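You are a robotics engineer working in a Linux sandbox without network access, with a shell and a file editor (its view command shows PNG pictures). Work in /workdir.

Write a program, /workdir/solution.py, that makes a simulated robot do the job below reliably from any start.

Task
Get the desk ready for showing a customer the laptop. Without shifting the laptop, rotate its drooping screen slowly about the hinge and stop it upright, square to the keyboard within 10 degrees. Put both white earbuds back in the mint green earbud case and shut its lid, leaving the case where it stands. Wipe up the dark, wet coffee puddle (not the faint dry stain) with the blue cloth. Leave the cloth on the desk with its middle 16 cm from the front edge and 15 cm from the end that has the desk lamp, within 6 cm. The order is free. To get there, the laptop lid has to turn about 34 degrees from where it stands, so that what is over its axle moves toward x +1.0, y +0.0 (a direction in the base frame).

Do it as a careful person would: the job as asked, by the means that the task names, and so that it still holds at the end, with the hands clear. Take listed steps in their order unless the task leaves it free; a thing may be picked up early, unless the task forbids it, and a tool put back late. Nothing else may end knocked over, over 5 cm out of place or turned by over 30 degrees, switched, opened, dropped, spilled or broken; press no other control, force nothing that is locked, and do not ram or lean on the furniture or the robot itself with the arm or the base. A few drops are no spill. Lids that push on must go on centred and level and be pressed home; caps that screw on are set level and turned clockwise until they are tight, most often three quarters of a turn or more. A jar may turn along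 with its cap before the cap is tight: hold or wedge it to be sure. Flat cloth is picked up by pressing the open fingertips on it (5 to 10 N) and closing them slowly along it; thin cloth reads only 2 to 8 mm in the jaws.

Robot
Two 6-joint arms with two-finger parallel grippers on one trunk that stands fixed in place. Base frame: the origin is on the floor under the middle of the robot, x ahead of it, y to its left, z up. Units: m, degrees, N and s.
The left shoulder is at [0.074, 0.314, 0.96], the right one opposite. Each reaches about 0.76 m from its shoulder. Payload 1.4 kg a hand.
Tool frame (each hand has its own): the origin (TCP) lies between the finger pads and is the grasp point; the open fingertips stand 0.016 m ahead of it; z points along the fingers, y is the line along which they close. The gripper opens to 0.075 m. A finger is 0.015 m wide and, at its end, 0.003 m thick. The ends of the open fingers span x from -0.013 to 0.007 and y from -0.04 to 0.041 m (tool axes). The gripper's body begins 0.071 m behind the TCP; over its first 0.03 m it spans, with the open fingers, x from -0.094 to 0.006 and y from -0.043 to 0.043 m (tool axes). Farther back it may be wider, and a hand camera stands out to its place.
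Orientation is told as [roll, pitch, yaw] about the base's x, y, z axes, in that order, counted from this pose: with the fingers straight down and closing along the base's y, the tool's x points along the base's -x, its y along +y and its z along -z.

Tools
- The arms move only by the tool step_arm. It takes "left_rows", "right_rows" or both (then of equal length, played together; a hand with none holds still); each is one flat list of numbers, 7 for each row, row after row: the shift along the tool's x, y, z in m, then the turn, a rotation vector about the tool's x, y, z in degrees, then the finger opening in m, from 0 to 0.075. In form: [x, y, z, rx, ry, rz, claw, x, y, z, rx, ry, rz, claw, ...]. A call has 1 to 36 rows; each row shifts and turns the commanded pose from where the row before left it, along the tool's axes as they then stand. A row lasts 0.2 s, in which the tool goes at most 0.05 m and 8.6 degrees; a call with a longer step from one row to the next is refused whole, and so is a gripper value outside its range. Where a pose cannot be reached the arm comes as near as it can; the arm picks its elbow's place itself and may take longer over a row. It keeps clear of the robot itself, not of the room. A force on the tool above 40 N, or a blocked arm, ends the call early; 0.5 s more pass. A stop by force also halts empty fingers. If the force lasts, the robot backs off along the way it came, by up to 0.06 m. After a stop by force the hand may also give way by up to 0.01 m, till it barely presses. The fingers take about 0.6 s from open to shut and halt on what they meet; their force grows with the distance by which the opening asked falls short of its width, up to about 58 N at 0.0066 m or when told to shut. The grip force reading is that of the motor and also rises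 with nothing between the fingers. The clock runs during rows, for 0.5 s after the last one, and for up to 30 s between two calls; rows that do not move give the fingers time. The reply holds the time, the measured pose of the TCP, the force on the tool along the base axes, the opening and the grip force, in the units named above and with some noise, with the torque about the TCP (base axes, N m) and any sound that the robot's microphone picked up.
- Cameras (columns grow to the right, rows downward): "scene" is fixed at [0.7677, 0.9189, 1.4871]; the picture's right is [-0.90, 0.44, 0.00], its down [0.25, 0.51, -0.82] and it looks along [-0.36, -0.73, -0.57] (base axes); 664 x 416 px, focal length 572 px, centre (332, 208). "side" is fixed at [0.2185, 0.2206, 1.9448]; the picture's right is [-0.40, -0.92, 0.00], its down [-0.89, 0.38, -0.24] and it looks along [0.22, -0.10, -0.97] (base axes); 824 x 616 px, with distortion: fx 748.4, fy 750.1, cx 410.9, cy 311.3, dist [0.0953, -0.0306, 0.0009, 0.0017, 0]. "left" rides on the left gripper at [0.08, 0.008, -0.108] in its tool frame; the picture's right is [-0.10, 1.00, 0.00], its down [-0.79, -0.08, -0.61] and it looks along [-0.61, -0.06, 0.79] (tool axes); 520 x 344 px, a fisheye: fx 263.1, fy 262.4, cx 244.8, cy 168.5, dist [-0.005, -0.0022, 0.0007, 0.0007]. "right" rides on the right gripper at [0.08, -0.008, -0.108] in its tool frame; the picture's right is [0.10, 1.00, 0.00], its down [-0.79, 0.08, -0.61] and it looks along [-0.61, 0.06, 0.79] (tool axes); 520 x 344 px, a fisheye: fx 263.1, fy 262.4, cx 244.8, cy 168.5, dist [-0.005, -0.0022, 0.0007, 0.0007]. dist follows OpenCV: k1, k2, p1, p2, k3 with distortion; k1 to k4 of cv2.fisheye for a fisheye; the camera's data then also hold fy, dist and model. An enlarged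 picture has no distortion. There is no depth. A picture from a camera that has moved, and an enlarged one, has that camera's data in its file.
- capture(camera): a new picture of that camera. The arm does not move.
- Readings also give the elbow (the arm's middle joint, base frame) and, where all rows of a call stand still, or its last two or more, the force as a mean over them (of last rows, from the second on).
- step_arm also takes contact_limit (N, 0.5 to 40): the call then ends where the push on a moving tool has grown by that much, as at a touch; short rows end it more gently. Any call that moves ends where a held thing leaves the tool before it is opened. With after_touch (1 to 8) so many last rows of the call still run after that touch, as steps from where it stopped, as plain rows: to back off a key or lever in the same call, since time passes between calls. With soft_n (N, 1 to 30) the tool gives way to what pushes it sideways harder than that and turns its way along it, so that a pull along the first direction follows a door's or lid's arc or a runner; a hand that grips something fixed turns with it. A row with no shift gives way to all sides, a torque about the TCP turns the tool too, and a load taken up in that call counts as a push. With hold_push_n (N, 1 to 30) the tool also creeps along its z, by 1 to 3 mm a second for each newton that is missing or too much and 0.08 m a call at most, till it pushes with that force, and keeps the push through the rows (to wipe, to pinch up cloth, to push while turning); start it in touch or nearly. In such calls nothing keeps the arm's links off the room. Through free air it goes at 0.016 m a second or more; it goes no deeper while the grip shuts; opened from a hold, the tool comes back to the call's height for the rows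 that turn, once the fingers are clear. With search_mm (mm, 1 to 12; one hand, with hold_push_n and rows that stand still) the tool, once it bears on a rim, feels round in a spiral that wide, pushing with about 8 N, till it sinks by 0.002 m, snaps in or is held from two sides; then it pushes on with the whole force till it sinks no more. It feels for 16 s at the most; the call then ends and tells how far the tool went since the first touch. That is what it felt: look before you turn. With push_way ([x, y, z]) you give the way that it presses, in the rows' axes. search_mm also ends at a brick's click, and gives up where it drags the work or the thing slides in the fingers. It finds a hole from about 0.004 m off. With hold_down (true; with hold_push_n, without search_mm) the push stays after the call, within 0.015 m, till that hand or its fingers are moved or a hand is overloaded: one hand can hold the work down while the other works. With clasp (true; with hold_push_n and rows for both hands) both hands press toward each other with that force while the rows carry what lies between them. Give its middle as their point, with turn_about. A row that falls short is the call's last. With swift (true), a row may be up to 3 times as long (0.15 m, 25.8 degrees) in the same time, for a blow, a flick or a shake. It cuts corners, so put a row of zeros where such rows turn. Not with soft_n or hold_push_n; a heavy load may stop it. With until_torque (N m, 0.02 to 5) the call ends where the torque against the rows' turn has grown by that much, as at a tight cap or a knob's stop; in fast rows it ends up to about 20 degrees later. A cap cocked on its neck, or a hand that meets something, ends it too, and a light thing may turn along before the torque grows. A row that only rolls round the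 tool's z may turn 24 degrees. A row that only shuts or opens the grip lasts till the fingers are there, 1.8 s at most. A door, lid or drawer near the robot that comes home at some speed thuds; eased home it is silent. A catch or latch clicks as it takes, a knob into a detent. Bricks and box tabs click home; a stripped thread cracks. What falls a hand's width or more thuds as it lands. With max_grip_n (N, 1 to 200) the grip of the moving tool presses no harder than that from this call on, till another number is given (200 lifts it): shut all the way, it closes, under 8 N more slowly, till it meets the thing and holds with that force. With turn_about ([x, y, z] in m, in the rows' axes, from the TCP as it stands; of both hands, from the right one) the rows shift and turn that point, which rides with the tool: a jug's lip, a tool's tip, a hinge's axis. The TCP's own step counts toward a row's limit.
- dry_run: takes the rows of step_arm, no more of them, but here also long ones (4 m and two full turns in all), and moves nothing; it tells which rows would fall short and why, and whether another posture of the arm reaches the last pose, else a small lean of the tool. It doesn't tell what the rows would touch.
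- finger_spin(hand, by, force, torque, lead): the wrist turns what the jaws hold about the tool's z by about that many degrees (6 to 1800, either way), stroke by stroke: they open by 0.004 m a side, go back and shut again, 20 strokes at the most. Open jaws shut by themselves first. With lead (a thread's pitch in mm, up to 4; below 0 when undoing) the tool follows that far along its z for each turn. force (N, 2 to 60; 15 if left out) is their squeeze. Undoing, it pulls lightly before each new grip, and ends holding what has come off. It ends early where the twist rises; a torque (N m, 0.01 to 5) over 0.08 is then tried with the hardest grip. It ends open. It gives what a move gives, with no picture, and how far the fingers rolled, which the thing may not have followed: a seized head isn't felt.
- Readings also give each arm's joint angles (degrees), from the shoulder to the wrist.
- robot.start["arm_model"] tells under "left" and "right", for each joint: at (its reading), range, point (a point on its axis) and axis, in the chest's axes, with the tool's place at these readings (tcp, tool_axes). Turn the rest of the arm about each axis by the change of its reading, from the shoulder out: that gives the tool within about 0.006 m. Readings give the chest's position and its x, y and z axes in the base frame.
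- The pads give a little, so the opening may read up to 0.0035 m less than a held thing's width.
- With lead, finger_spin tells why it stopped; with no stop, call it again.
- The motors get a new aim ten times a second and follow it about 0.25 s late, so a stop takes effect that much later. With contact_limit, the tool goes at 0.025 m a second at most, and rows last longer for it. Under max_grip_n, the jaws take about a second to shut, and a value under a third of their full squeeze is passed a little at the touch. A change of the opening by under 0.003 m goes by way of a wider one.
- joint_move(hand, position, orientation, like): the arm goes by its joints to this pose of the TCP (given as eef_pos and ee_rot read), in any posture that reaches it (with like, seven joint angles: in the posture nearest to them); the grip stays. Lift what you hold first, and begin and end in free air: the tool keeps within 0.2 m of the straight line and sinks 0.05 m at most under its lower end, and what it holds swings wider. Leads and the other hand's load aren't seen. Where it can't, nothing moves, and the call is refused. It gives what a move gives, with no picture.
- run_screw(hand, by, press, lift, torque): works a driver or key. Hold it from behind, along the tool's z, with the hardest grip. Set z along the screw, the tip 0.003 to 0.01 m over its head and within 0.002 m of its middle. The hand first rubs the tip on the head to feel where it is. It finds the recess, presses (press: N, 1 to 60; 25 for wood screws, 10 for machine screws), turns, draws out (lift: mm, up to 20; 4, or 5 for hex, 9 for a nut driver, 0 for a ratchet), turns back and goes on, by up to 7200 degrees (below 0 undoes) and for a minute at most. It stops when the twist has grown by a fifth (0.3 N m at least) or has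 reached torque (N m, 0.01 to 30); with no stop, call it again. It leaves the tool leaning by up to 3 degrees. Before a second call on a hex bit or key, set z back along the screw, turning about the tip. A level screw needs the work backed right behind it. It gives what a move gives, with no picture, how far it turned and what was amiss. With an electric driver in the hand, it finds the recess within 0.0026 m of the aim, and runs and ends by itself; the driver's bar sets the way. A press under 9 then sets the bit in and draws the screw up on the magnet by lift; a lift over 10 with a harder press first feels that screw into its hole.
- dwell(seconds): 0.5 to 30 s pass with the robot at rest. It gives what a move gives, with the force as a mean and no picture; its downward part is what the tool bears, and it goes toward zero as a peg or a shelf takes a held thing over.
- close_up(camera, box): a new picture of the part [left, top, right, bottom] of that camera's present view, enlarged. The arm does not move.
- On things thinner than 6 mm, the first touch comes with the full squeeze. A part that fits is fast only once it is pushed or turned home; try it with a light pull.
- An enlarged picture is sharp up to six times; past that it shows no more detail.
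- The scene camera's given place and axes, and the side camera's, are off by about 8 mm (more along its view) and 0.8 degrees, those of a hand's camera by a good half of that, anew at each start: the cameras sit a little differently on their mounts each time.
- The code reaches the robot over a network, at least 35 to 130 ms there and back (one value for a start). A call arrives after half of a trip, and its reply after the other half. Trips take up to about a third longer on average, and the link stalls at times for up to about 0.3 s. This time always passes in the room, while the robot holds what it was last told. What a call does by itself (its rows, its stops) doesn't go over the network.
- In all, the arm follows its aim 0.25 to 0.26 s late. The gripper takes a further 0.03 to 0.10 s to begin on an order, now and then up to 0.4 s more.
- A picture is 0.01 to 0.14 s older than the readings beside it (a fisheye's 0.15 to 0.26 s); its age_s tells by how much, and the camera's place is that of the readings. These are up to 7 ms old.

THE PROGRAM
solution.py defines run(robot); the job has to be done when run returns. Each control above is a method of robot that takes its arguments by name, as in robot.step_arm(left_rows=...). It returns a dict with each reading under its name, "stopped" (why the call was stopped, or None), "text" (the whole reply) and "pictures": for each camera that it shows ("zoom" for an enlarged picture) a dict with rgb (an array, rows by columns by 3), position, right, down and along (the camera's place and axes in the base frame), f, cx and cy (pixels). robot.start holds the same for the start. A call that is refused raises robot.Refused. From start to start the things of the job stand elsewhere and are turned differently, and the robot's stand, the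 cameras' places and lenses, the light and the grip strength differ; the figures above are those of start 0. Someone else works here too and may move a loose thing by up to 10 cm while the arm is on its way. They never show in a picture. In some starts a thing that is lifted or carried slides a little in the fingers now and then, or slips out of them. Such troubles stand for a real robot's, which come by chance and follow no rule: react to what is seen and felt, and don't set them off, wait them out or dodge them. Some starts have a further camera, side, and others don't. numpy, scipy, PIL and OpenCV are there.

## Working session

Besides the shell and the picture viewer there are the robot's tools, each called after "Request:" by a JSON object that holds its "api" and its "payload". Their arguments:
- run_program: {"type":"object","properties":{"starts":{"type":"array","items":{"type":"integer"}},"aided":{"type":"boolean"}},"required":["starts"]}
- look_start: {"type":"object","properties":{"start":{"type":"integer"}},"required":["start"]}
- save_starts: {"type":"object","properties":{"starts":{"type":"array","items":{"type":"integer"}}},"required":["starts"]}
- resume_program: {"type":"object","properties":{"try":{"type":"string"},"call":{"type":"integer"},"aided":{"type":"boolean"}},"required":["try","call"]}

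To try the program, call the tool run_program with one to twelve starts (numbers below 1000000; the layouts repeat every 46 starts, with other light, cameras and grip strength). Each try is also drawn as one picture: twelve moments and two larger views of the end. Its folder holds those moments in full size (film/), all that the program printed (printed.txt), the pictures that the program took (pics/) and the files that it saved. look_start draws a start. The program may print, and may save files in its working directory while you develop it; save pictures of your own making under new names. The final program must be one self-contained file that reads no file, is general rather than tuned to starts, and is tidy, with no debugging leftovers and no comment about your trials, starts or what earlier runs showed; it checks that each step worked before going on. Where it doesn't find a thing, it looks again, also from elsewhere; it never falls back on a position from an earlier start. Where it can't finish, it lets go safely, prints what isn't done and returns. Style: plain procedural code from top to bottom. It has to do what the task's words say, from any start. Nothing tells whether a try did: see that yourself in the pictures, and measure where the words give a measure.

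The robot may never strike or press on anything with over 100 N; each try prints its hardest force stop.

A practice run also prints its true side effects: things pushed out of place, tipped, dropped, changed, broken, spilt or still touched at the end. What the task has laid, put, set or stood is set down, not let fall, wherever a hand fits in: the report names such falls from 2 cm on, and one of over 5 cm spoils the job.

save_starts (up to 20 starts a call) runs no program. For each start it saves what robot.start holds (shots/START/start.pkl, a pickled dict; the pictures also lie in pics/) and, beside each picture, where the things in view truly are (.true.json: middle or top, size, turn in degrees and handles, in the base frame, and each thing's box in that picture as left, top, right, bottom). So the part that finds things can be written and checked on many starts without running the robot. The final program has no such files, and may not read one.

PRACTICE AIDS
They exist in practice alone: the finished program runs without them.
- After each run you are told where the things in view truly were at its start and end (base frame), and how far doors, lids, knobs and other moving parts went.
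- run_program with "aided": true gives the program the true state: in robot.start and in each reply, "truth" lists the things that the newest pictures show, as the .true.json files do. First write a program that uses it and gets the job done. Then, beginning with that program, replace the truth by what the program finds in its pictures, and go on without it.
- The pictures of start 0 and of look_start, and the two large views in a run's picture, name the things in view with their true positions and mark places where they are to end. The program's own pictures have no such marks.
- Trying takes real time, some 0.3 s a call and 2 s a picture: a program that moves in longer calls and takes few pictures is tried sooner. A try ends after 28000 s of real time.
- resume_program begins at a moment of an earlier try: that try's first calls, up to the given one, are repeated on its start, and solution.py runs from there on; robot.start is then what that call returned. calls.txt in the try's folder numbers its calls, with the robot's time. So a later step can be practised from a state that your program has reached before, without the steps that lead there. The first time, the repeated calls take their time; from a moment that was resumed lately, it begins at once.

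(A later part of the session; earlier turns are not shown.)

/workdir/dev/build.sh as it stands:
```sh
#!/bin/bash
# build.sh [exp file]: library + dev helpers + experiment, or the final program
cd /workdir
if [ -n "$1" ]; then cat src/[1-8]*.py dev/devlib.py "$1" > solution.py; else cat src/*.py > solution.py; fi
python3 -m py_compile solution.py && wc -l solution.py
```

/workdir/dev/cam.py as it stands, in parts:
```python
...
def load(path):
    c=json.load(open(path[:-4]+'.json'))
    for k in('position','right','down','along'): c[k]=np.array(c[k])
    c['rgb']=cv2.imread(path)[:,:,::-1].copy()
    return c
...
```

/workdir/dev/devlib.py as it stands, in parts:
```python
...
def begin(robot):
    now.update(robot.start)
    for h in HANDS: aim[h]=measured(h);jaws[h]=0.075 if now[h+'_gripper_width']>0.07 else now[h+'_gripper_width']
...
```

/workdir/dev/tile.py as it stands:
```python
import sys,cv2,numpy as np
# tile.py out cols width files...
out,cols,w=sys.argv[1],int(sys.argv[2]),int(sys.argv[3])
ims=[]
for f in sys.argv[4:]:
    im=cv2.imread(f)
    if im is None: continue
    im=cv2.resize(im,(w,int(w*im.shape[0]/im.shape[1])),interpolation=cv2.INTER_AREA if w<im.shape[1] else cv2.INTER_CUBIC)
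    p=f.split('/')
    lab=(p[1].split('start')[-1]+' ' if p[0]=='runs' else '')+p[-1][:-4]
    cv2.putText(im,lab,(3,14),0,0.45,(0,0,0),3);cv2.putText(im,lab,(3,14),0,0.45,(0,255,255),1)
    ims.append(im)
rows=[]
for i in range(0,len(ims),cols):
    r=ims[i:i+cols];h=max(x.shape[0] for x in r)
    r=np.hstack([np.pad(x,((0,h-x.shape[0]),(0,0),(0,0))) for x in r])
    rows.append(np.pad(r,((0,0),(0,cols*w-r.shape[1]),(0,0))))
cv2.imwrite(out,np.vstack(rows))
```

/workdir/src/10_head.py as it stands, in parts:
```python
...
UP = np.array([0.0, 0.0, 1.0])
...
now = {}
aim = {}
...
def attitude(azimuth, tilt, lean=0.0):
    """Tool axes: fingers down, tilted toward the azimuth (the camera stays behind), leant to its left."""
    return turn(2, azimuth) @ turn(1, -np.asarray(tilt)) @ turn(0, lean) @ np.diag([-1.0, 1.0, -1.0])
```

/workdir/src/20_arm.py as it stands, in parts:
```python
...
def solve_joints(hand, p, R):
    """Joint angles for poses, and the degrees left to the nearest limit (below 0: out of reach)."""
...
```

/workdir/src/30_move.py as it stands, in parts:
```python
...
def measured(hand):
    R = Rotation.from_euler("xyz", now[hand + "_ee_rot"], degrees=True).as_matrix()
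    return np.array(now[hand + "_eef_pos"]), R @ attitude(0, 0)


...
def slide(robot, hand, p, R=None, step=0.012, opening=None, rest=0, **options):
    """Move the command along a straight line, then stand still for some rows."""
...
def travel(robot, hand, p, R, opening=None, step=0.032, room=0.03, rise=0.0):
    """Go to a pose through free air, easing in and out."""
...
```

```bash
cd /workdir && cat runs/011_start8/calls.txt | cut -c1-160 | tail -50; ls runs/011_start8 runs/011_start8/pics | tail -50; cat runs/011_start8/printed.txt | tail -30; cat dev/last.sh dev/cam.py dev/tr.py
```

```text
34 52.2 s close_up
35 53.8 s step_arm
36 53.8 s close_up
37 55.6 s step_arm
38 55.6 s close_up
39 61.8 s step_arm
40 72.0 s step_arm
41 72.1 s capture
42 72.1 s close_up
43 74.1 s step_arm
44 74.2 s close_up
45 77.5 s step_arm
46 77.6 s close_up
47 79.2 s step_arm
48 79.3 s close_up
49 83.1 s step_arm
50 84.0 s step_arm
51 85.0 s step_arm
52 85.9 s step_arm
53 86.0 s close_up
54 87.1 s step_arm
55 88.7 s step_arm
56 89.7 s step_arm
57 90.6 s step_arm
58 91.6 s step_arm
59 92.5 s step_arm
60 93.5 s step_arm
61 93.5 s close_up
62 95.5 s step_arm
63 95.6 s close_up
64 97.3 s step_arm
65 97.4 s close_up
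66 101.3 s step_arm
67 103.0 s step_arm
68 104.6 s step_arm
69 104.7 s close_up
70 106.8 s step_arm
71 106.9 s close_up
72 108.6 s step_arm
73 108.7 s close_up
74 110.5 s step_arm
75 110.5 s close_up
76 112.3 s step_arm
77 112.3 s close_up
78 114.7 s step_arm
79 117.0 s step_arm
80 117.1 s close_up
81 123.4 s step_arm
82 123.5 s close_up
83 123.5 s close_up
021_zoom.json
021_zoom.png
023_zoom.json
023_zoom.png
026_zoom.json
026_zoom.png
028_zoom.json
028_zoom.png
032_zoom.json
032_zoom.png
041_zoom.json
041_zoom.png
044_zoom.json
044_zoom.png
046_zoom.json
046_zoom.png
051_left.json
051_left.png
052_zoom.json
052_zoom.png
054_zoom.json
054_zoom.png
057_zoom.json
057_zoom.png
059_zoom.json
059_zoom.png
065_zoom.json
065_zoom.png
074_zoom.json
074_zoom.png
077_zoom.json
077_zoom.png
079_zoom.json
079_zoom.png
084_zoom.json
084_zoom.png
087_zoom.json
087_zoom.png
089_zoom.json
089_zoom.png
091_zoom.json
091_zoom.png
093_zoom.json
093_zoom.png
097_zoom.json
097_zoom.png
100_zoom.json
100_zoom.png
101_zoom.json
101_zoom.png
in: t=6.8 p=[0.4755 0.4016 0.9262] e=[-1.8136  1.1     2.6332] F=[-0.4, 1.3, 1.7] w=0.075 gf=0.1 stop=None
push: t=9.1 p=[0.4957 0.401  0.9338] e=[-18.8982   0.5    -12.5021] F=[-8.3, -0.6, -2.7] w=0.075 gf=0.4 stop=None
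push: t=12.1 p=[0.5623 0.4005 0.9561] e=[-16.176    0.      -3.5064] F=[-9.2, -1.0, -1.0] w=0.075 gf=0.1 stop=None
{'name': 'laptop lid', 'centre': [0.544, 0.4, 0.858], 'handles': [[0.532, 0.4, 0.948]], 'moves': 'turns', 'axis': [0.0, 1.0, 0.0], 'pivot': [0.554, 0.4, 0.767], 'now': 82.1, 'shut_open': [0.0, 115.0]}
bud left -107.0 10.0 0.0
hover: t=28.5 p=[ 0.4062 -0.0688  0.7989] e=[0.6559 1.492  1.0364] F=[-4.3, 4.5, -0.4] w=0.0316 gf=0.0 stop=None
touch: t=30.6 p=[ 0.4041 -0.0662  0.7712] e=[ 2.0731 -2.4616 15.0279] F=[2.5, -2.0, 3.5] w=0.0316 gf=0.1 stop=None
  want [ 0.4067 -0.068   0.7672]
grip: t=35.0 p=[ 0.4097 -0.0687  0.771 ] e=[ 7.6731 -4.9616 14.8279] F=[-4.7, 4.1, 3.7] w=0.0112 gf=8.9 stop=None
lift: t=36.6 p=[ 0.4039 -0.0643  0.7844] e=[-2.8372  3.7471 -7.812 ] F=[-2.6, 4.1, -2.5] w=0.0112 gf=9.2 stop=None
place 1.1111111111111112 120.0 15.0 0.0
place: t=52.2 p=[ 0.5028 -0.0144  0.7826] e=[10.2848 -6.4661 32.9257] F=[3.9, -1.8, 9.1] w=0.0112 gf=9.5 stop=None
bud left 28.0 15.0 180.0
hover: t=72.0 p=[0.5611 0.1124 0.7983] e=[0.0924 0.7374 0.9217] F=[10.8, -3.4, -1.3] w=0.0322 gf=0.0 stop=None
touch: t=74.1 p=[0.5587 0.1122 0.7701] e=[ 4.7717 -2.1075 15.2064] F=[7.2, -2.4, 3.3] w=0.0322 gf=0.1 stop=None
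  want [0.561  0.1117 0.7674]
grip: t=77.5 p=[0.5609 0.1107 0.7698] e=[ 6.9717 -3.6075 14.9064] F=[7.5, -2.8, 2.7] w=0.011 gf=20.5 stop=None
lift: t=79.2 p=[0.5617 0.1117 0.7938] e=[0.6924 0.0374 1.4217] F=[0.0, 0.3, -0.1] w=0.011 gf=20.4 stop=None
place 1.7006321132507973 120.0 20.0 -5.0
place: t=93.5 p=[ 0.5021 -0.0327  0.7803] e=[ 8.1666 -6.6313 23.6286] F=[4.4, -4.1, 5.4] w=0.011 gf=20.2 stop=None
close 180.0 40.0 0.0014768588916895548
lid: t=106.8 p=[ 0.4551 -0.0404  0.8181] e=[ 0.1994 -2.1439  5.7444] F=[-4.4, 3.8, 0.8] w=0.0 gf=10.5 stop=None
95.0 123.0
lid: t=108.6 p=[ 0.4741 -0.0367  0.8252] e=[-0.0475 -3.6566 10.0529] F=[-5.5, 4.1, -0.5] w=0.0 gf=11.1 stop=None
65.0 124.0
lid: t=110.5 p=[ 0.4906 -0.0298  0.8167] e=[-1.563  -1.6358  9.1056] F=[-4.3, 4.0, 0.9] w=0.0 gf=10.6 stop=None
35.0 125.0
lid: t=112.3 p=[ 0.5025 -0.0253  0.8017] e=[-1.6198 -0.3741  9.9786] F=[-5.4, 4.6, 1.8] w=0.0 gf=10.5 stop=None
5.0 125.0
press: t=114.7 p=[ 0.4939 -0.022   0.7807] e=[ 3.5627 -4.8889 13.1128] F=[-0.6, -1.5, 1.8] w=0.0 gf=11.3 stop=None
#!/bin/bash
# last.sh [cols] [width]: sheet of the newest run's own pictures
cd /workdir; P=$(ls -d runs/* | sort | tail -1)/pics; python3 dev/tile.py view/a.png ${1:-3} ${2:-500} $(ls $P/*.png | grep -v /000_ | grep "${3:-png}")
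import json,numpy as np,cv2
np.set_printoptions(precision=4,suppress=True,linewidth=200)
def load(path):
    c=json.load(open(path[:-4]+'.json'))
    for k in('position','right','down','along'): c[k]=np.array(c[k])
    c['rgb']=cv2.imread(path)[:,:,::-1].copy()
    return c
def axes(c): return np.stack([c['right'],c['down'],c['along']],1)
def project(c,P):
    X=(np.asarray(P,float)-c['position'])@axes(c)
    x,y,z=X[...,0],X[...,1],X[...,2]
    k=c.get('dist')
    if c.get('model')=='fisheye':
        r=np.hypot(x,y)+1e-12;t=np.arctan2(r,z);t2=t*t
        s=t*(1+t2*(k[0]+t2*(k[1]+t2*(k[2]+t2*k[3]))))/r
        a,b=x*s,y*s;bad=t>1.15
    else:
        bad=z<1e-3;z=np.where(bad,1,z);a,b=x/z,y/z
        if k is not None:
            r2=a*a+b*b;bad=bad|(r2>1.2);g=1+r2*(k[0]+r2*(k[1]+r2*k[4]))
            a,b=a*g+2*k[2]*a*b+k[3]*(r2+2*a*a),b*g+k[2]*(r2+2*b*b)+2*k[3]*a*b
    uv=np.stack([c['f']*a+c['cx'],c.get('fy',c['f'])*b+c['cy']],-1)
    return np.where(bad[...,None],-1e4,uv)
def rays_cam(c,uv):
    uv=np.asarray(uv,float).reshape(-1,1,2)
    K=np.array([[c['f'],0,c['cx']],[0,c.get('fy',c['f']),c['cy']],[0,0,1.]])
    if c.get('model')=='fisheye': n=cv2.fisheye.undistortPoints(uv,K,np.array(c['dist'],float))
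    else: n=cv2.undistortPoints(uv,K,np.array(c.get('dist',[0]*5),float))
    d=np.c_[n[:,0],np.ones(len(n))]
    return d/np.linalg.norm(d,axis=1,keepdims=True)
def rays(c,uv): return rays_cam(c,uv)@axes(c).T
def on_plane(c,uv,z):
    d=rays(c,uv);return c['position']+d*((z-c['position'][2])/d[:,2:])
def ortho(c,x0,x1,y0,y1,res,z=0.75):
    # row = decreasing x, col = decreasing y
    xs=np.arange(x1,x0,-res);ys=np.arange(y1,y0,-res)
    G=np.stack(np.broadcast_arrays(xs[:,None],ys[None,:],z),-1)
    uv=project(c,G).astype(np.float32)
    H,W=c['rgb'].shape[:2]
    ok=(uv[...,0]>=0)&(uv[...,0]<=W-1)&(uv[...,1]>=0)&(uv[...,1]<=H-1)
    return cv2.remap(c['rgb'],uv[...,0],uv[...,1],cv2.INTER_CUBIC),ok,G,uv
import pickle,json,glob,os,numpy as np
def start(s): return pickle.load(open(f'/workdir/shots/{s}/start.pkl','rb'))
def truth(s):
    th={'buds':[]}
    for f in glob.glob(f'/workdir/shots/{s}/pics/*.true.json'):
        for t in json.load(open(f))['things']:
            k=t['name']
            if 'key' in k: continue
            if k=='white earbud':
                if not any(b['centre']==t['centre'] for b in th['buds']): th['buds'].append(t)
            elif k=='mint earbud case' and 'top' in t: th['slot']=t
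            else: th[k]=t
    return th
def all_starts(): return sorted(int(x) for x in os.listdir('/workdir/shots'))
```

```bash
cd /workdir && P=runs/011_start8/pics; python3 dev/tile.py view/a.png 3 560 $P/079_zoom.png $P/084_zoom.png $P/087_zoom.png $P/089_zoom.png $P/091_zoom.png $P/093_zoom.png $P/097_zoom.png $P/100_zoom.png $P/101_zoom.png
```

```text
(no output)
```

View /workdir/view/a.png

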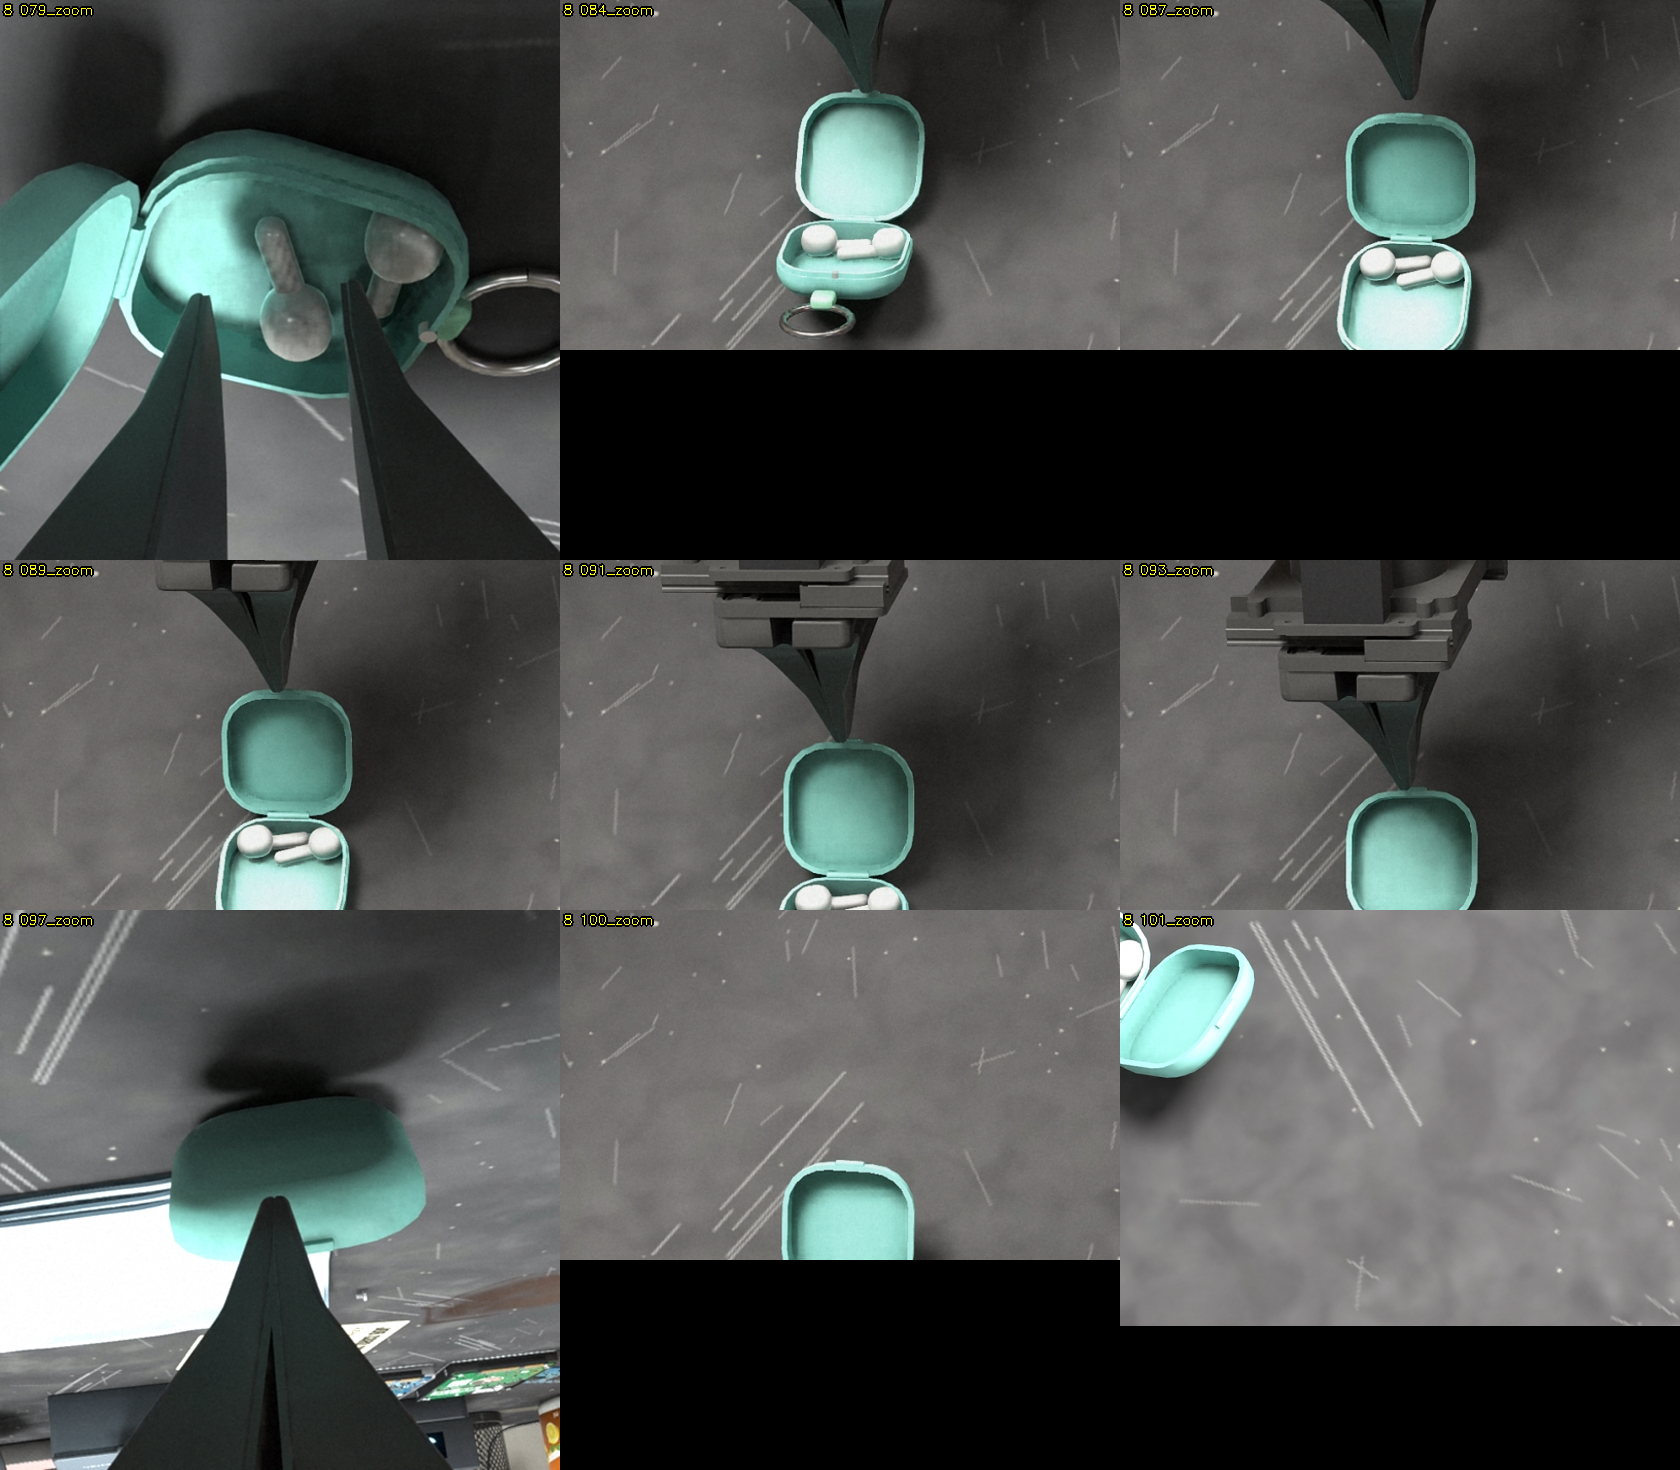

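```bash
cd /workdir
cat > dev/e_fric.py <<'E'
def run(robot):
    begin(robot);rng=np.random.default_rng(1);log=[]
    for h,s in(('left',1),('right',-1)):
        for base,R in ((np.array([0.42,0.08*s,0.84]),attitude(-30*s,10)),(np.array([0.56,0.06*s,0.84]),attitude(-10*s,32))):
            travel(robot,h,base,R)
            for i in range(16):
                d=rng.normal(size=3)*[0.003,0.012][i%2];p=base+np.clip(aim[h][0]-base+d,-0.025,0.025)
                R2=Rotation.from_rotvec(rng.normal(size=3)*[0.005,0.03][i%2]).as_matrix()@R
                slide(robot,h,p,R2,step=[0.004,0.012][(i//2)%2])
                log.append((h,solve_joints(h,*aim[h])[0],solve_joints(h,*measured(h))[0],aim[h][0],measured(h)[0],now[h+'_contact_force'],0))
                if i%4==3:
                    now.update(robot.dwell(seconds=1.0))
                    log.append((h,solve_joints(h,*aim[h])[0],solve_joints(h,*measured(h))[0],aim[h][0],measured(h)[0],now[h+'_contact_force'],1))
        travel(robot,h,np.array([0.25,0.52*s,0.93]),attitude(50*s,5))
    pickle.dump(log,open('log.pkl','wb'))
E
sed -i 's/begin(robot);rng/begin(robot);world.update(true_world(truth_of(robot.start)));world.pop("case");rng/' dev/e_fric.py
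dev/build.sh dev/e_fric.py
```

```text
367 solution.py
```

Request:
{"api": "run_program", "payload": {"starts": [8,0], "aided": true}}

```text
start 8: the program ran to its end; ended at 119 s after 86 calls; force stops 0; side effects: none; picture: runs/012_start8/film.png
truly, at the start (base frame, m): laptop lid middle [0.505, 0.4, 0.844], turned to 55.9 degrees (shut 0.0, open 115.0); white earbud middle [0.404, -0.077, 0.755], turned -17.0 degrees; mint earbud case top [0.503, -0.025, 0.752], turned 105.0 degrees; white earbud middle [0.556, 0.109, 0.755], turned -62.0 degrees; mint earbud case lid middle [0.46, -0.037, 0.785], turned to 110.5 degrees (shut 0.0, open 125.0); folded blue wiping cloth middle [0.69, -0.035, 0.753], its own corners [[0.603, 0.029, 0.751], [0.603, 0.022, 0.753], [0.607, 0.024, 0.754], [0.611, 0.027, 0.756]], 27% lying open; desk front corner top [0.45, -0.1, 0.75], turned -90.0 degrees; laptop control key middle [0.452, 0.512, 0.765], slid to -0.0 (shut 0.0, open 0.001); laptop fn key middle [0.452, 0.495, 0.765], slid to -0.0 (shut 0.0, open 0.001); laptop sys key middle [0.452, 0.478, 0.765], slid to -0.0 (shut 0.0, open 0.001); laptop shift key middle [0.469, 0.504, 0.765], slid to -0.0 (shut 0.0, open 0.001); laptop alt key middle [0.452, 0.462, 0.765], slid to -0.0 (shut 0.0, open 0.001); laptop z key middle [0.469, 0.478, 0.765], slid to -0.0 (shut 0.0, open 0.001); laptop caps key middle [0.487, 0.508, 0.765], slid to -0.0 (shut 0.0, open 0.001); laptop x key middle [0.469, 0.462, 0.765], slid to -0.0 (shut 0.0, open 0.001); laptop a key middle [0.487, 0.486, 0.765], slid to -0.0 (shut 0.0, open 0.001)
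truly, at the end (base frame, m): laptop lid middle [0.505, 0.4, 0.844], turned to 55.9 degrees (shut 0.0, open 115.0); white earbud middle [0.404, -0.077, 0.755], turned -17.0 degrees; mint earbud case top [0.534, -0.018, 0.752], turned 104.0 degrees; white earbud middle [0.556, 0.109, 0.755], turned -62.0 degrees; mint earbud case lid middle [0.498, -0.026, 0.79], turned to 93.4 degrees (shut 0.0, open 125.0); folded blue wiping cloth middle [0.69, -0.035, 0.753], its own corners [[0.603, 0.029, 0.751], [0.603, 0.022, 0.753], [0.607, 0.024, 0.754], [0.611, 0.027, 0.756]], 27% lying open; desk front corner top [0.45, -0.1, 0.75], turned -90.0 degrees; laptop control key middle [0.452, 0.512, 0.765], slid to -0.0 (shut 0.0, open 0.001); laptop fn key middle [0.452, 0.495, 0.765], slid to -0.0 (shut 0.0, open 0.001); laptop sys key middle [0.452, 0.478, 0.765], slid to -0.0 (shut 0.0, open 0.001); laptop alt key middle [0.452, 0.462, 0.765], slid to -0.0 (shut 0.0, open 0.001); laptop shift key middle [0.469, 0.504, 0.765], slid to -0.0 (shut 0.0, open 0.001); laptop z key middle [0.469, 0.478, 0.765], slid to -0.0 (shut 0.0, open 0.001); laptop x key middle [0.469, 0.462, 0.765], slid to -0.0 (shut 0.0, open 0.001); laptop space key middle [0.452, 0.412, 0.765], slid to -0.0 (shut 0.0, open 0.001); laptop c key middle [0.469, 0.446, 0.765], slid to -0.0 (shut 0.0, open 0.001)
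truly, parts that move: laptop lid turns from 0 (shut) to 115 (open) degrees: 55.9 at the start, 55.9 to 55.9 on the way, 55.9 at the end; mint earbud case lid turns from 0 (shut) to 125 (open) degrees: 110.5 at the start, 93.4 to 110.5 on the way, 93.4 at the end; laptop control key slides from 0 (shut) to 1 (open) mm: -0 at the start, -0 to -0 on the way, -0 at the end; laptop fn key slides from 0 (shut) to 1 (open) mm: -0 at the start, -0 to -0 on the way, -0 at the end; laptop sys key slides from 0 (shut) to 1 (open) mm: -0 at the start, -0 to -0 on the way, -0 at the end; laptop shift key slides from 0 (shut) to 1 (open) mm: -0 at the start, -0 to -0 on the way, -0 at the end; laptop alt key slides from 0 (shut) to 1 (open) mm: -0 at the start, -0 to -0 on the way, -0 at the end; laptop z key slides from 0 (shut) to 1 (open) mm: -0 at the start, -0 to -0 on the way, -0 at the end

start 0: the program ran to its end; ended at 116 s after 86 calls; force stops 0; side effects: none; picture: runs/012_start0/film.png
truly, at the start (base frame, m): laptop lid middle [0.555, 0.4, 0.844], turned to 55.9 degrees (shut 0.0, open 115.0); white earbud middle [0.412, -0.053, 0.755], turned -67.0 degrees; mint earbud case top [0.482, 0.02, 0.752], turned -97.0 degrees; white earbud middle [0.633, 0.035, 0.755], turned -179.0 degrees; mint earbud case lid middle [0.526, 0.015, 0.785], turned to 110.5 degrees (shut 0.0, open 125.0); folded blue wiping cloth middle [0.74, -0.035, 0.753], its own corners [[0.653, 0.029, 0.751], [0.653, 0.022, 0.753], [0.657, 0.024, 0.754], [0.661, 0.027, 0.756]], 27% lying open; desk front corner top [0.5, -0.1, 0.75], turned -90.0 degrees; laptop control key middle [0.502, 0.512, 0.765], slid to -0.0 (shut 0.0, open 0.001); laptop fn key middle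 [0.502, 0.495, 0.765], slid to -0.0 (shut 0.0, open 0.001); laptop sys key middle [0.502, 0.478, 0.765], slid to -0.0 (shut 0.0, open 0.001); laptop alt key middle [0.502, 0.462, 0.765], slid to -0.0 (shut 0.0, open 0.001); laptop shift key middle [0.519, 0.504, 0.765], slid to -0.0 (shut 0.0, open 0.001); laptop z key middle [0.519, 0.478, 0.765], slid to -0.0 (shut 0.0, open 0.001); laptop x key middle [0.519, 0.462, 0.765], slid to -0.0 (shut 0.0, open 0.001); laptop caps key middle [0.537, 0.508, 0.765], slid to -0.0 (shut 0.0, open 0.001); laptop a key middle [0.537, 0.486, 0.765], slid to -0.0 (shut 0.0, open 0.001)
truly, at the end (base frame, m): laptop lid middle [0.555, 0.4, 0.844], turned to 55.9 degrees (shut 0.0, open 115.0); white earbud middle [0.412, -0.053, 0.755], turned -67.0 degrees; mint earbud case top [0.466, 0.023, 0.752], turned -94.0 degrees; white earbud middle [0.633, 0.035, 0.755], turned -179.0 degrees; mint earbud case lid middle [0.513, 0.02, 0.782], turned to 119.2 degrees (shut 0.0, open 125.0); folded blue wiping cloth middle [0.74, -0.035, 0.753], its own corners [[0.653, 0.029, 0.751], [0.653, 0.022, 0.753], [0.657, 0.024, 0.754], [0.661, 0.027, 0.756]], 27% lying open; desk front corner top [0.5, -0.1, 0.75], turned -90.0 degrees; laptop control key middle [0.502, 0.512, 0.765], slid to -0.0 (shut 0.0, open 0.001); laptop fn key middle [0.502, 0.495, 0.765], slid to -0.0 (shut 0.0, open 0.001); laptop sys key middle [0.502, 0.478, 0.765], slid to -0.0 (shut 0.0, open 0.001); laptop alt key middle [0.502, 0.462, 0.765], slid to -0.0 (shut 0.0, open 0.001); laptop shift key middle [0.519, 0.504, 0.765], slid to -0.0 (shut 0.0, open 0.001); laptop z key middle [0.519, 0.478, 0.765], slid to -0.0 (shut 0.0, open 0.001); laptop space key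 middle [0.502, 0.412, 0.765], slid to -0.0 (shut 0.0, open 0.001); laptop x key middle [0.519, 0.462, 0.765], slid to -0.0 (shut 0.0, open 0.001); laptop c key middle [0.519, 0.446, 0.765], slid to -0.0 (shut 0.0, open 0.001)
truly, parts that move: laptop lid turns from 0 (shut) to 115 (open) degrees: 55.9 at the start, 55.9 to 55.9 on the way, 55.9 at the end; mint earbud case lid turns from 0 (shut) to 125 (open) degrees: 110.5 at the start, 110.5 to 119.4 on the way, 119.2 at the end; laptop control key slides from 0 (shut) to 1 (open) mm: -0 at the start, -0 to -0 on the way, -0 at the end; laptop fn key slides from 0 (shut) to 1 (open) mm: -0 at the start, -0 to -0 on the way, -0 at the end; laptop sys key slides from 0 (shut) to 1 (open) mm: -0 at the start, -0 to -0 on the way, -0 at the end; laptop alt key slides from 0 (shut) to 1 (open) mm: -0 at the start, -0 to -0 on the way, -0 at the end; laptop shift key slides from 0 (shut) to 1 (open) mm: -0 at the start, -0 to -0 on the way, -0 at the end; laptop z key slides from 0 (shut) to 1 (open) mm: -0 at the start, -0 to -0 on the way, -0 at the end
```

```bash
cd /workdir && cat > dev/fr1.py <<'E'
import pickle,sys,numpy as np
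import matplotlib
E
python3 -c "import matplotlib" 2>&1; python3 - <<'E'
import pickle,numpy as np
np.set_printoptions(precision=2,suppress=True,linewidth=200)
for s in (8,):
    log=pickle.load(open(f'/workdir/runs/012_start{s}/log.pkl','rb'))
    prev=None
    for i,(h,qc,qm,pc,pm,F,dw) in enumerate(log[:60]):
        if prev is not None: print(h[0],dw,'dq_cmd',qc-prev[0],'err',qm-qc,'dp',(pm-pc)*1000)
        prev=(qc,qm)
E
```

```text
Traceback (most recent call last):
  File "<string>", line 1, in <module>
    import matplotlib
ModuleNotFoundError: No module named 'matplotlib'
l 0 dq_cmd [ 0.04 -2.04  2.37 -0.05  0.98 -0.61] err [ 0.06  0.9  -0.37  0.16 -0.41  0.42] dp [-0.59 -0.14 -4.67]
l 0 dq_cmd [-0.14 -0.43  1.06 -0.84 -0.42  0.83] err [ 0.    1.04 -0.64  0.61 -0.03 -0.2 ] dp [-0.98  0.35 -4.42]
l 0 dq_cmd [-0.26  0.03 -0.02  1.54 -1.34 -2.31] err [ 0.11  0.92 -0.55  0.14  0.35  0.27] dp [ 1.6   1.34 -4.02]
l 1 dq_cmd [0. 0. 0. 0. 0. 0.] err [ 0.11  0.9  -0.49  0.1   0.35  0.28] dp [ 1.5   1.44 -4.12]
l 0 dq_cmd [-1.9  -2.22  3.71 -3.14  1.47  0.  ] err [ 0.33  0.99 -0.73  0.72 -0.44  0.11] dp [-0.1   1.4  -3.59]
l 0 dq_cmd [ -0.55   9.33 -14.54   8.13   2.67  -1.24] err [ 0.09 -0.98  0.97 -0.62 -0.21  0.16] dp [-0.41  0.55  2.94]
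l 0 dq_cmd [ 0.11 -2.82  4.65 -5.   -2.29  1.12] err [ 0.03  1.21 -0.33  0.42  0.18 -0.41] dp [-1.87  1.79 -7.26]
l 0 dq_cmd [-0.77  1.2  -1.77  1.   -0.1  -0.12] err [ 0.25  0.02  0.87 -0.51  0.3  -0.24] dp [-0.81  3.7  -3.79]
l 1 dq_cmd [0. 0. 0. 0. 0. 0.] err [ 0.24  0.05  0.77 -0.44  0.31 -0.25] dp [-0.71  3.5  -3.59]
l 0 dq_cmd [ 0.59 -0.17  0.06  0.01 -0.38 -0.2 ] err [-0.02  0.25  0.43 -0.23  0.29 -0.02] dp [-1.29  1.63 -3.65]
l 0 dq_cmd [-0.11 -0.18 -2.27  0.59  1.39  0.56] err [ 0.03  0.38  0.37  0.11 -0.3  -0.12] dp [-3.04  1.2  -4.42]
l 0 dq_cmd [ 0.65  1.81 -2.44  2.32 -1.47 -0.03] err [-0.18 -0.92  0.63 -0.29  0.13  0.05] dp [-0.8  -0.62  4.13]
l 0 dq_cmd [ 1.3   2.9  -0.38 -0.38 -0.72  1.59] err [-0.06 -1.23  0.66 -0.07  0.35 -0.26] dp [-0.33  0.57  6.31]
l 1 dq_cmd [0. 0. 0. 0. 0. 0.] err [-0.07 -1.12  0.6  -0.01  0.31 -0.07] dp [-0.43  0.67  5.81]
l 0 dq_cmd [-0.3  -2.78  4.68 -3.87  1.05 -0.22] err [ 0.25  1.02 -0.32  0.74 -0.44  0.17] dp [-2.79  2.61 -6.05]
l 0 dq_cmd [-1.28 -2.44  2.05 -1.86  1.42  0.64] err [ 0.39  0.74 -0.29  0.27 -0.46 -0.1 ] dp [-0.07  1.96 -4.25]
l 0 dq_cmd [ 1.17  2.62 -4.13  3.82 -1.64 -1.36] err [-0.25 -1.25  0.66 -0.42  0.17  0.2 ] dp [-0.03 -1.48  6.37]
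l 0 dq_cmd [ 1.34  3.13 -5.22  3.36 -2.11  5.07] err [-0.21 -0.78  0.87 -0.73  0.31 -0.56] dp [-0.54 -1.06  2.11]
l 1 dq_cmd [0. 0. 0. 0. 0. 0.] err [-0.22 -0.75  0.8  -0.68  0.32 -0.56] dp [-0.44 -1.16  2.21]
l 0 dq_cmd [  3.66   3.94  -3.55 -22.7   11.09 -17.58] err [-0.   -0.63 -0.62  0.63 -0.61  0.41] dp [ 1.02 -2.2   8.38]
l 0 dq_cmd [ 0.67 -3.37  3.16 -1.27 -0.91  3.62] err [-0.2   0.98 -0.27  0.18  0.11 -0.29] dp [-1.88 -1.03 -7.75]
l 0 dq_cmd [ 0.34  2.59 -4.7   3.55  0.3  -2.8 ] err [-0.13 -0.91  1.02 -0.99  0.02  0.03] dp [ 0.06 -1.39  4.12]
l 0 dq_cmd [-0.53 -0.36  3.19 -3.95  1.99 -0.46] err [ 0.12 -0.45 -0.28  0.17 -0.57  0.22] dp [ 1.36 -1.06  5.39]
l 1 dq_cmd [0. 0. 0. 0. 0. 0.] err [ 0.19 -0.42  0.03  0.04 -0.57  0.25] dp [0.66 0.14 3.49]
l 0 dq_cmd [ 0.45  3.78 -6.03  4.09 -2.42  0.74] err [-0.09 -0.64  0.25 -0.16  0.46 -0.34] dp [ 0.88 -0.19  4.99]
l 0 dq_cmd [-0.04 -4.76 11.72 -8.43  0.35 -1.26] err [-0.02  0.86 -0.27  0.47 -0.13  0.4 ] dp [-2.41  0.85 -7.02]
l 0 dq_cmd [ 0.03  0.19 -0.44  0.8  -0.34  1.23] err [-0.13  0.71  0.14 -0.13  0.24 -0.33] dp [-2.09  0.11 -6.99]
l 0 dq_cmd [-2.19  3.21 -4.62  2.81  3.31 -0.82] err [ 0.31 -1.43  1.31 -1.04 -0.49  0.26] dp [1.33 1.3  7.2 ]
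l 1 dq_cmd [0. 0. 0. 0. 0. 0.] err [ 0.27 -1.35  1.3  -1.01 -0.45  0.29] dp [0.93 1.2  6.4 ]
l 0 dq_cmd [ 0.69 -0.42  0.93 -1.43 -2.36 -0.3 ] err [-0.06 -0.9   0.43 -0.12  0.15  0.21] dp [ 0.3  -0.14  6.1 ]
l 0 dq_cmd [-0.12  2.09 -3.54  0.58  0.72 -3.41] err [-0.04 -0.81  0.3   0.1  -0.22  0.14] dp [-0.4  -0.85  5.7 ]
l 0 dq_cmd [-0.16  0.24 -0.88  1.71 -0.61  2.84] err [ 0.01 -0.82  0.62 -0.35  0.13 -0.27] dp [0.32 0.17 4.7 ]
l 0 dq_cmd [-0.01  0.54 -4.1   6.96 -0.2  -0.61] err [ 0.03 -0.61  0.2  -0.34  0.1   0.27] dp [ 1.87 -0.11  5.  ]
l 1 dq_cmd [0. 0. 0. 0. 0. 0.] err [ 0.09 -0.63  0.32 -0.44  0.08  0.32] dp [1.97 0.39 4.7 ]
l 0 dq_cmd [-0.31 -3.71  8.14 -8.    0.56  0.31] err [ 0.22  1.51 -0.82  0.91 -0.31  0.12] dp [ -2.05   2.57 -10.68]
l 0 dq_cmd [ 0.72 -3.59  8.07 -4.07 -1.25 -2.5 ] err [-0.07  1.12 -0.85  0.95  0.09  0.39] dp [-1.8   0.81 -6.69]
l 0 dq_cmd [-0.6   0.63 -0.79  0.24  1.49  3.23] err [ 0.25  0.47  0.07  0.52 -0.36 -0.04] dp [-2.68  2.83 -5.4 ]
l 0 dq_cmd [-0.23 -1.01  2.22 -1.96  1.38 -2.31] err [ 0.39  1.24 -0.73  0.6  -0.63  0.25] dp [-0.4   2.48 -8.1 ]
l 1 dq_cmd [0. 0. 0. 0. 0. 0.] err [ 0.39  1.23 -0.68  0.55 -0.67  0.34] dp [-0.5   2.38 -8.2 ]
r 0 dq_cmd [ 58.94  -7.69   3.24  25.87 -11.63  17.69] err [ 0.22 -0.56  0.37 -0.12  0.19  0.3 ] dp [-1.59  1.83  2.37]
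r 0 dq_cmd [-2.86 -5.1   3.26 -1.88  3.04 -2.91] err [ 0.39  0.97 -0.38  0.19 -0.7   0.58] dp [-0.97  0.92 -5.17]
r 0 dq_cmd [ 0.85  2.37 -3.05  3.39 -2.15  1.16] err [-0.15 -0.75  0.14  0.02  0.04 -0.28] dp [ 0.95 -0.81  4.63]
r 0 dq_cmd [-0.39  1.68 -2.09  1.17 -1.54  1.29] err [ 0.06 -0.6   0.69 -0.36  0.32 -0.28] dp [-1.57  0.5   1.3 ]
r 1 dq_cmd [0. 0. 0. 0. 0. 0.] err [ 0.07 -0.67  0.8  -0.5   0.32 -0.27] dp [-1.47  0.6   1.3 ]
r 0 dq_cmd [-0.21 -0.53  1.11 -0.92  1.34 -2.24] err [ 0.19 -0.23 -0.09 -0.21 -0.31  0.31] dp [1.25 1.5  2.  ]
r 0 dq_cmd [ 0.98 -1.49  4.4  -4.32 -1.82 -0.04] err [-0.44  1.04 -0.92  0.61  0.35  0.2 ] dp [ 1.43 -1.5  -3.42]
r 0 dq_cmd [-0.58  0.49 -1.1   1.94  1.69  1.23] err [ 0.12  0.48  0.33 -0.37 -0.33 -0.17] dp [-1.05 -0.8  -4.7 ]
r 0 dq_cmd [-0.21  1.21  2.11 -4.86  0.32  1.23] err [ 0.26 -0.35 -1.13  0.68 -0.28 -0.47] dp [3.61 2.79 7.15]
r 1 dq_cmd [0. 0. 0. 0. 0. 0.] err [ 0.21 -0.36 -1.1   0.65 -0.17 -0.52] dp [3.61 2.69 7.05]
r 0 dq_cmd [ 0.27  2.09 -3.7   3.99 -0.46 -1.61] err [ 0.08 -0.53  0.82 -0.57  0.03  0.13] dp [-1.38  0.12  0.34]
r 0 dq_cmd [ 1.94 -3.55  7.04 -4.95  0.02  1.9 ] err [-0.23  1.2  -0.87  0.76  0.09 -0.46] dp [ 0.2  -1.91 -4.6 ]
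r 0 dq_cmd [-0.13  0.27 -0.96  1.33 -0.38 -0.33] err [-0.01  0.77  0.09  0.09  0.07 -0.15] dp [-2.34 -1.37 -5.53]
r 0 dq_cmd [-0.59 -0.91  4.2  -6.28 -0.57  1.1 ] err [ 0.36  0.95 -0.6   0.31 -0.03  0.  ] dp [-1.18  2.18 -4.08]
r 1 dq_cmd [0. 0. 0. 0. 0. 0.] err [ 0.31  0.95 -0.53  0.25  0.08 -0.04] dp [-1.28  2.08 -4.28]
r 0 dq_cmd [-0.73  2.46 -4.26  5.18  1.09 -2.07] err [ 0.36 -0.46  0.16 -0.13 -0.37  0.37] dp [-0.2   1.87  2.53]
r 0 dq_cmd [-0.7  -3.72  7.42 -7.57  3.85  1.11] err [ 0.19  0.84 -0.51  0.32 -0.3  -0.31] dp [-0.39  0.07 -3.7 ]
r 0 dq_cmd [ 1.42  3.49 -6.1   6.37 -3.79 -0.5 ] err [-0.23 -0.68  0.23 -0.07  0.11  0.09] dp [ 1.13 -0.81  3.7 ]
r 0 dq_cmd [ 0.66 -0.18  0.32 -0.35  0.24  1.76] err [-0.13 -0.59  0.07  0.2  -0.08 -0.34] dp [ 0.91 -1.14  3.7 ]
r 1 dq_cmd [0. 0. 0. 0. 0. 0.] err [-0.13 -0.57  0.08  0.16 -0.08 -0.34] dp [ 0.91 -1.14  3.5 ]
```

```bash
cd /workdir && python3 - <<'E'
import pickle,numpy as np
np.set_printoptions(precision=2,suppress=True,linewidth=200)
for s in (8,0):
    log=pickle.load(open(f'/workdir/runs/012_start{s}/log.pkl','rb'))
    for hand in('left','right'):
      for seg in (0,1):
        L=[l for l in log if l[0]==hand][seg*20:seg*20+20]
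        D=np.array([b[2]-a[2] for a,b in zip(L,L[1:]) if not b[6]]);E=np.array([b[2]-b[1] for a,b in zip(L,L[1:]) if not b[6]])
        out=[]
        for j in range(6):
            m=np.abs(D[:,j])>0.5
            if m.sum()<3: out.append('   -   ');continue
            A=np.c_[-np.sign(D[m,j]),np.ones(m.sum())];x=np.linalg.lstsq(A,E[m,j],rcond=None)[0]
            out.append('%.2f%+.2f~%.2f'%(x[0],x[1],np.std(A@x-E[m,j])))
        print(s,hand,seg,*out,sep='  ')
E
```

```text
8  left  0  0.22+0.05~0.10  1.01-0.02~0.18  0.59+0.14~0.19  0.42+0.12~0.29  0.30-0.05~0.10  0.31-0.10~0.09
8  left  1     -     1.00+0.12~0.28  0.58+0.04~0.35  0.46-0.01~0.39  0.37-0.14~0.13  0.22+0.02~0.13
8  right  0  0.26+0.06~0.07  0.80+0.19~0.12  0.57-0.16~0.27  0.29+0.09~0.27  0.28-0.12~0.15  0.32+0.03~0.16
8  right  1  0.18-0.09~0.06  0.90+0.17~0.22  0.50+0.13~0.38  0.45-0.19~0.25  0.21+0.02~0.11  0.29-0.15~0.16
0  left  0  0.24-0.02~0.10  0.94+0.16~0.19  0.53-0.09~0.29  0.33+0.15~0.26  0.31-0.07~0.09  0.26-0.02~0.07
0  left  1     -     1.05+0.22~0.10  0.68-0.30~0.22  0.45+0.16~0.17  0.32-0.05~0.20  0.32-0.01~0.14
0  right  0  0.26-0.04~0.09  0.82+0.02~0.15  0.52+0.05~0.25  0.45+0.03~0.27  0.37+0.00~0.13  0.37-0.05~0.12
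0  right  1  0.31-0.05~0.04  0.96+0.14~0.27  0.50+0.20~0.47  0.61-0.22~0.35  0.36+0.07~0.13  0.30-0.14~0.11
```

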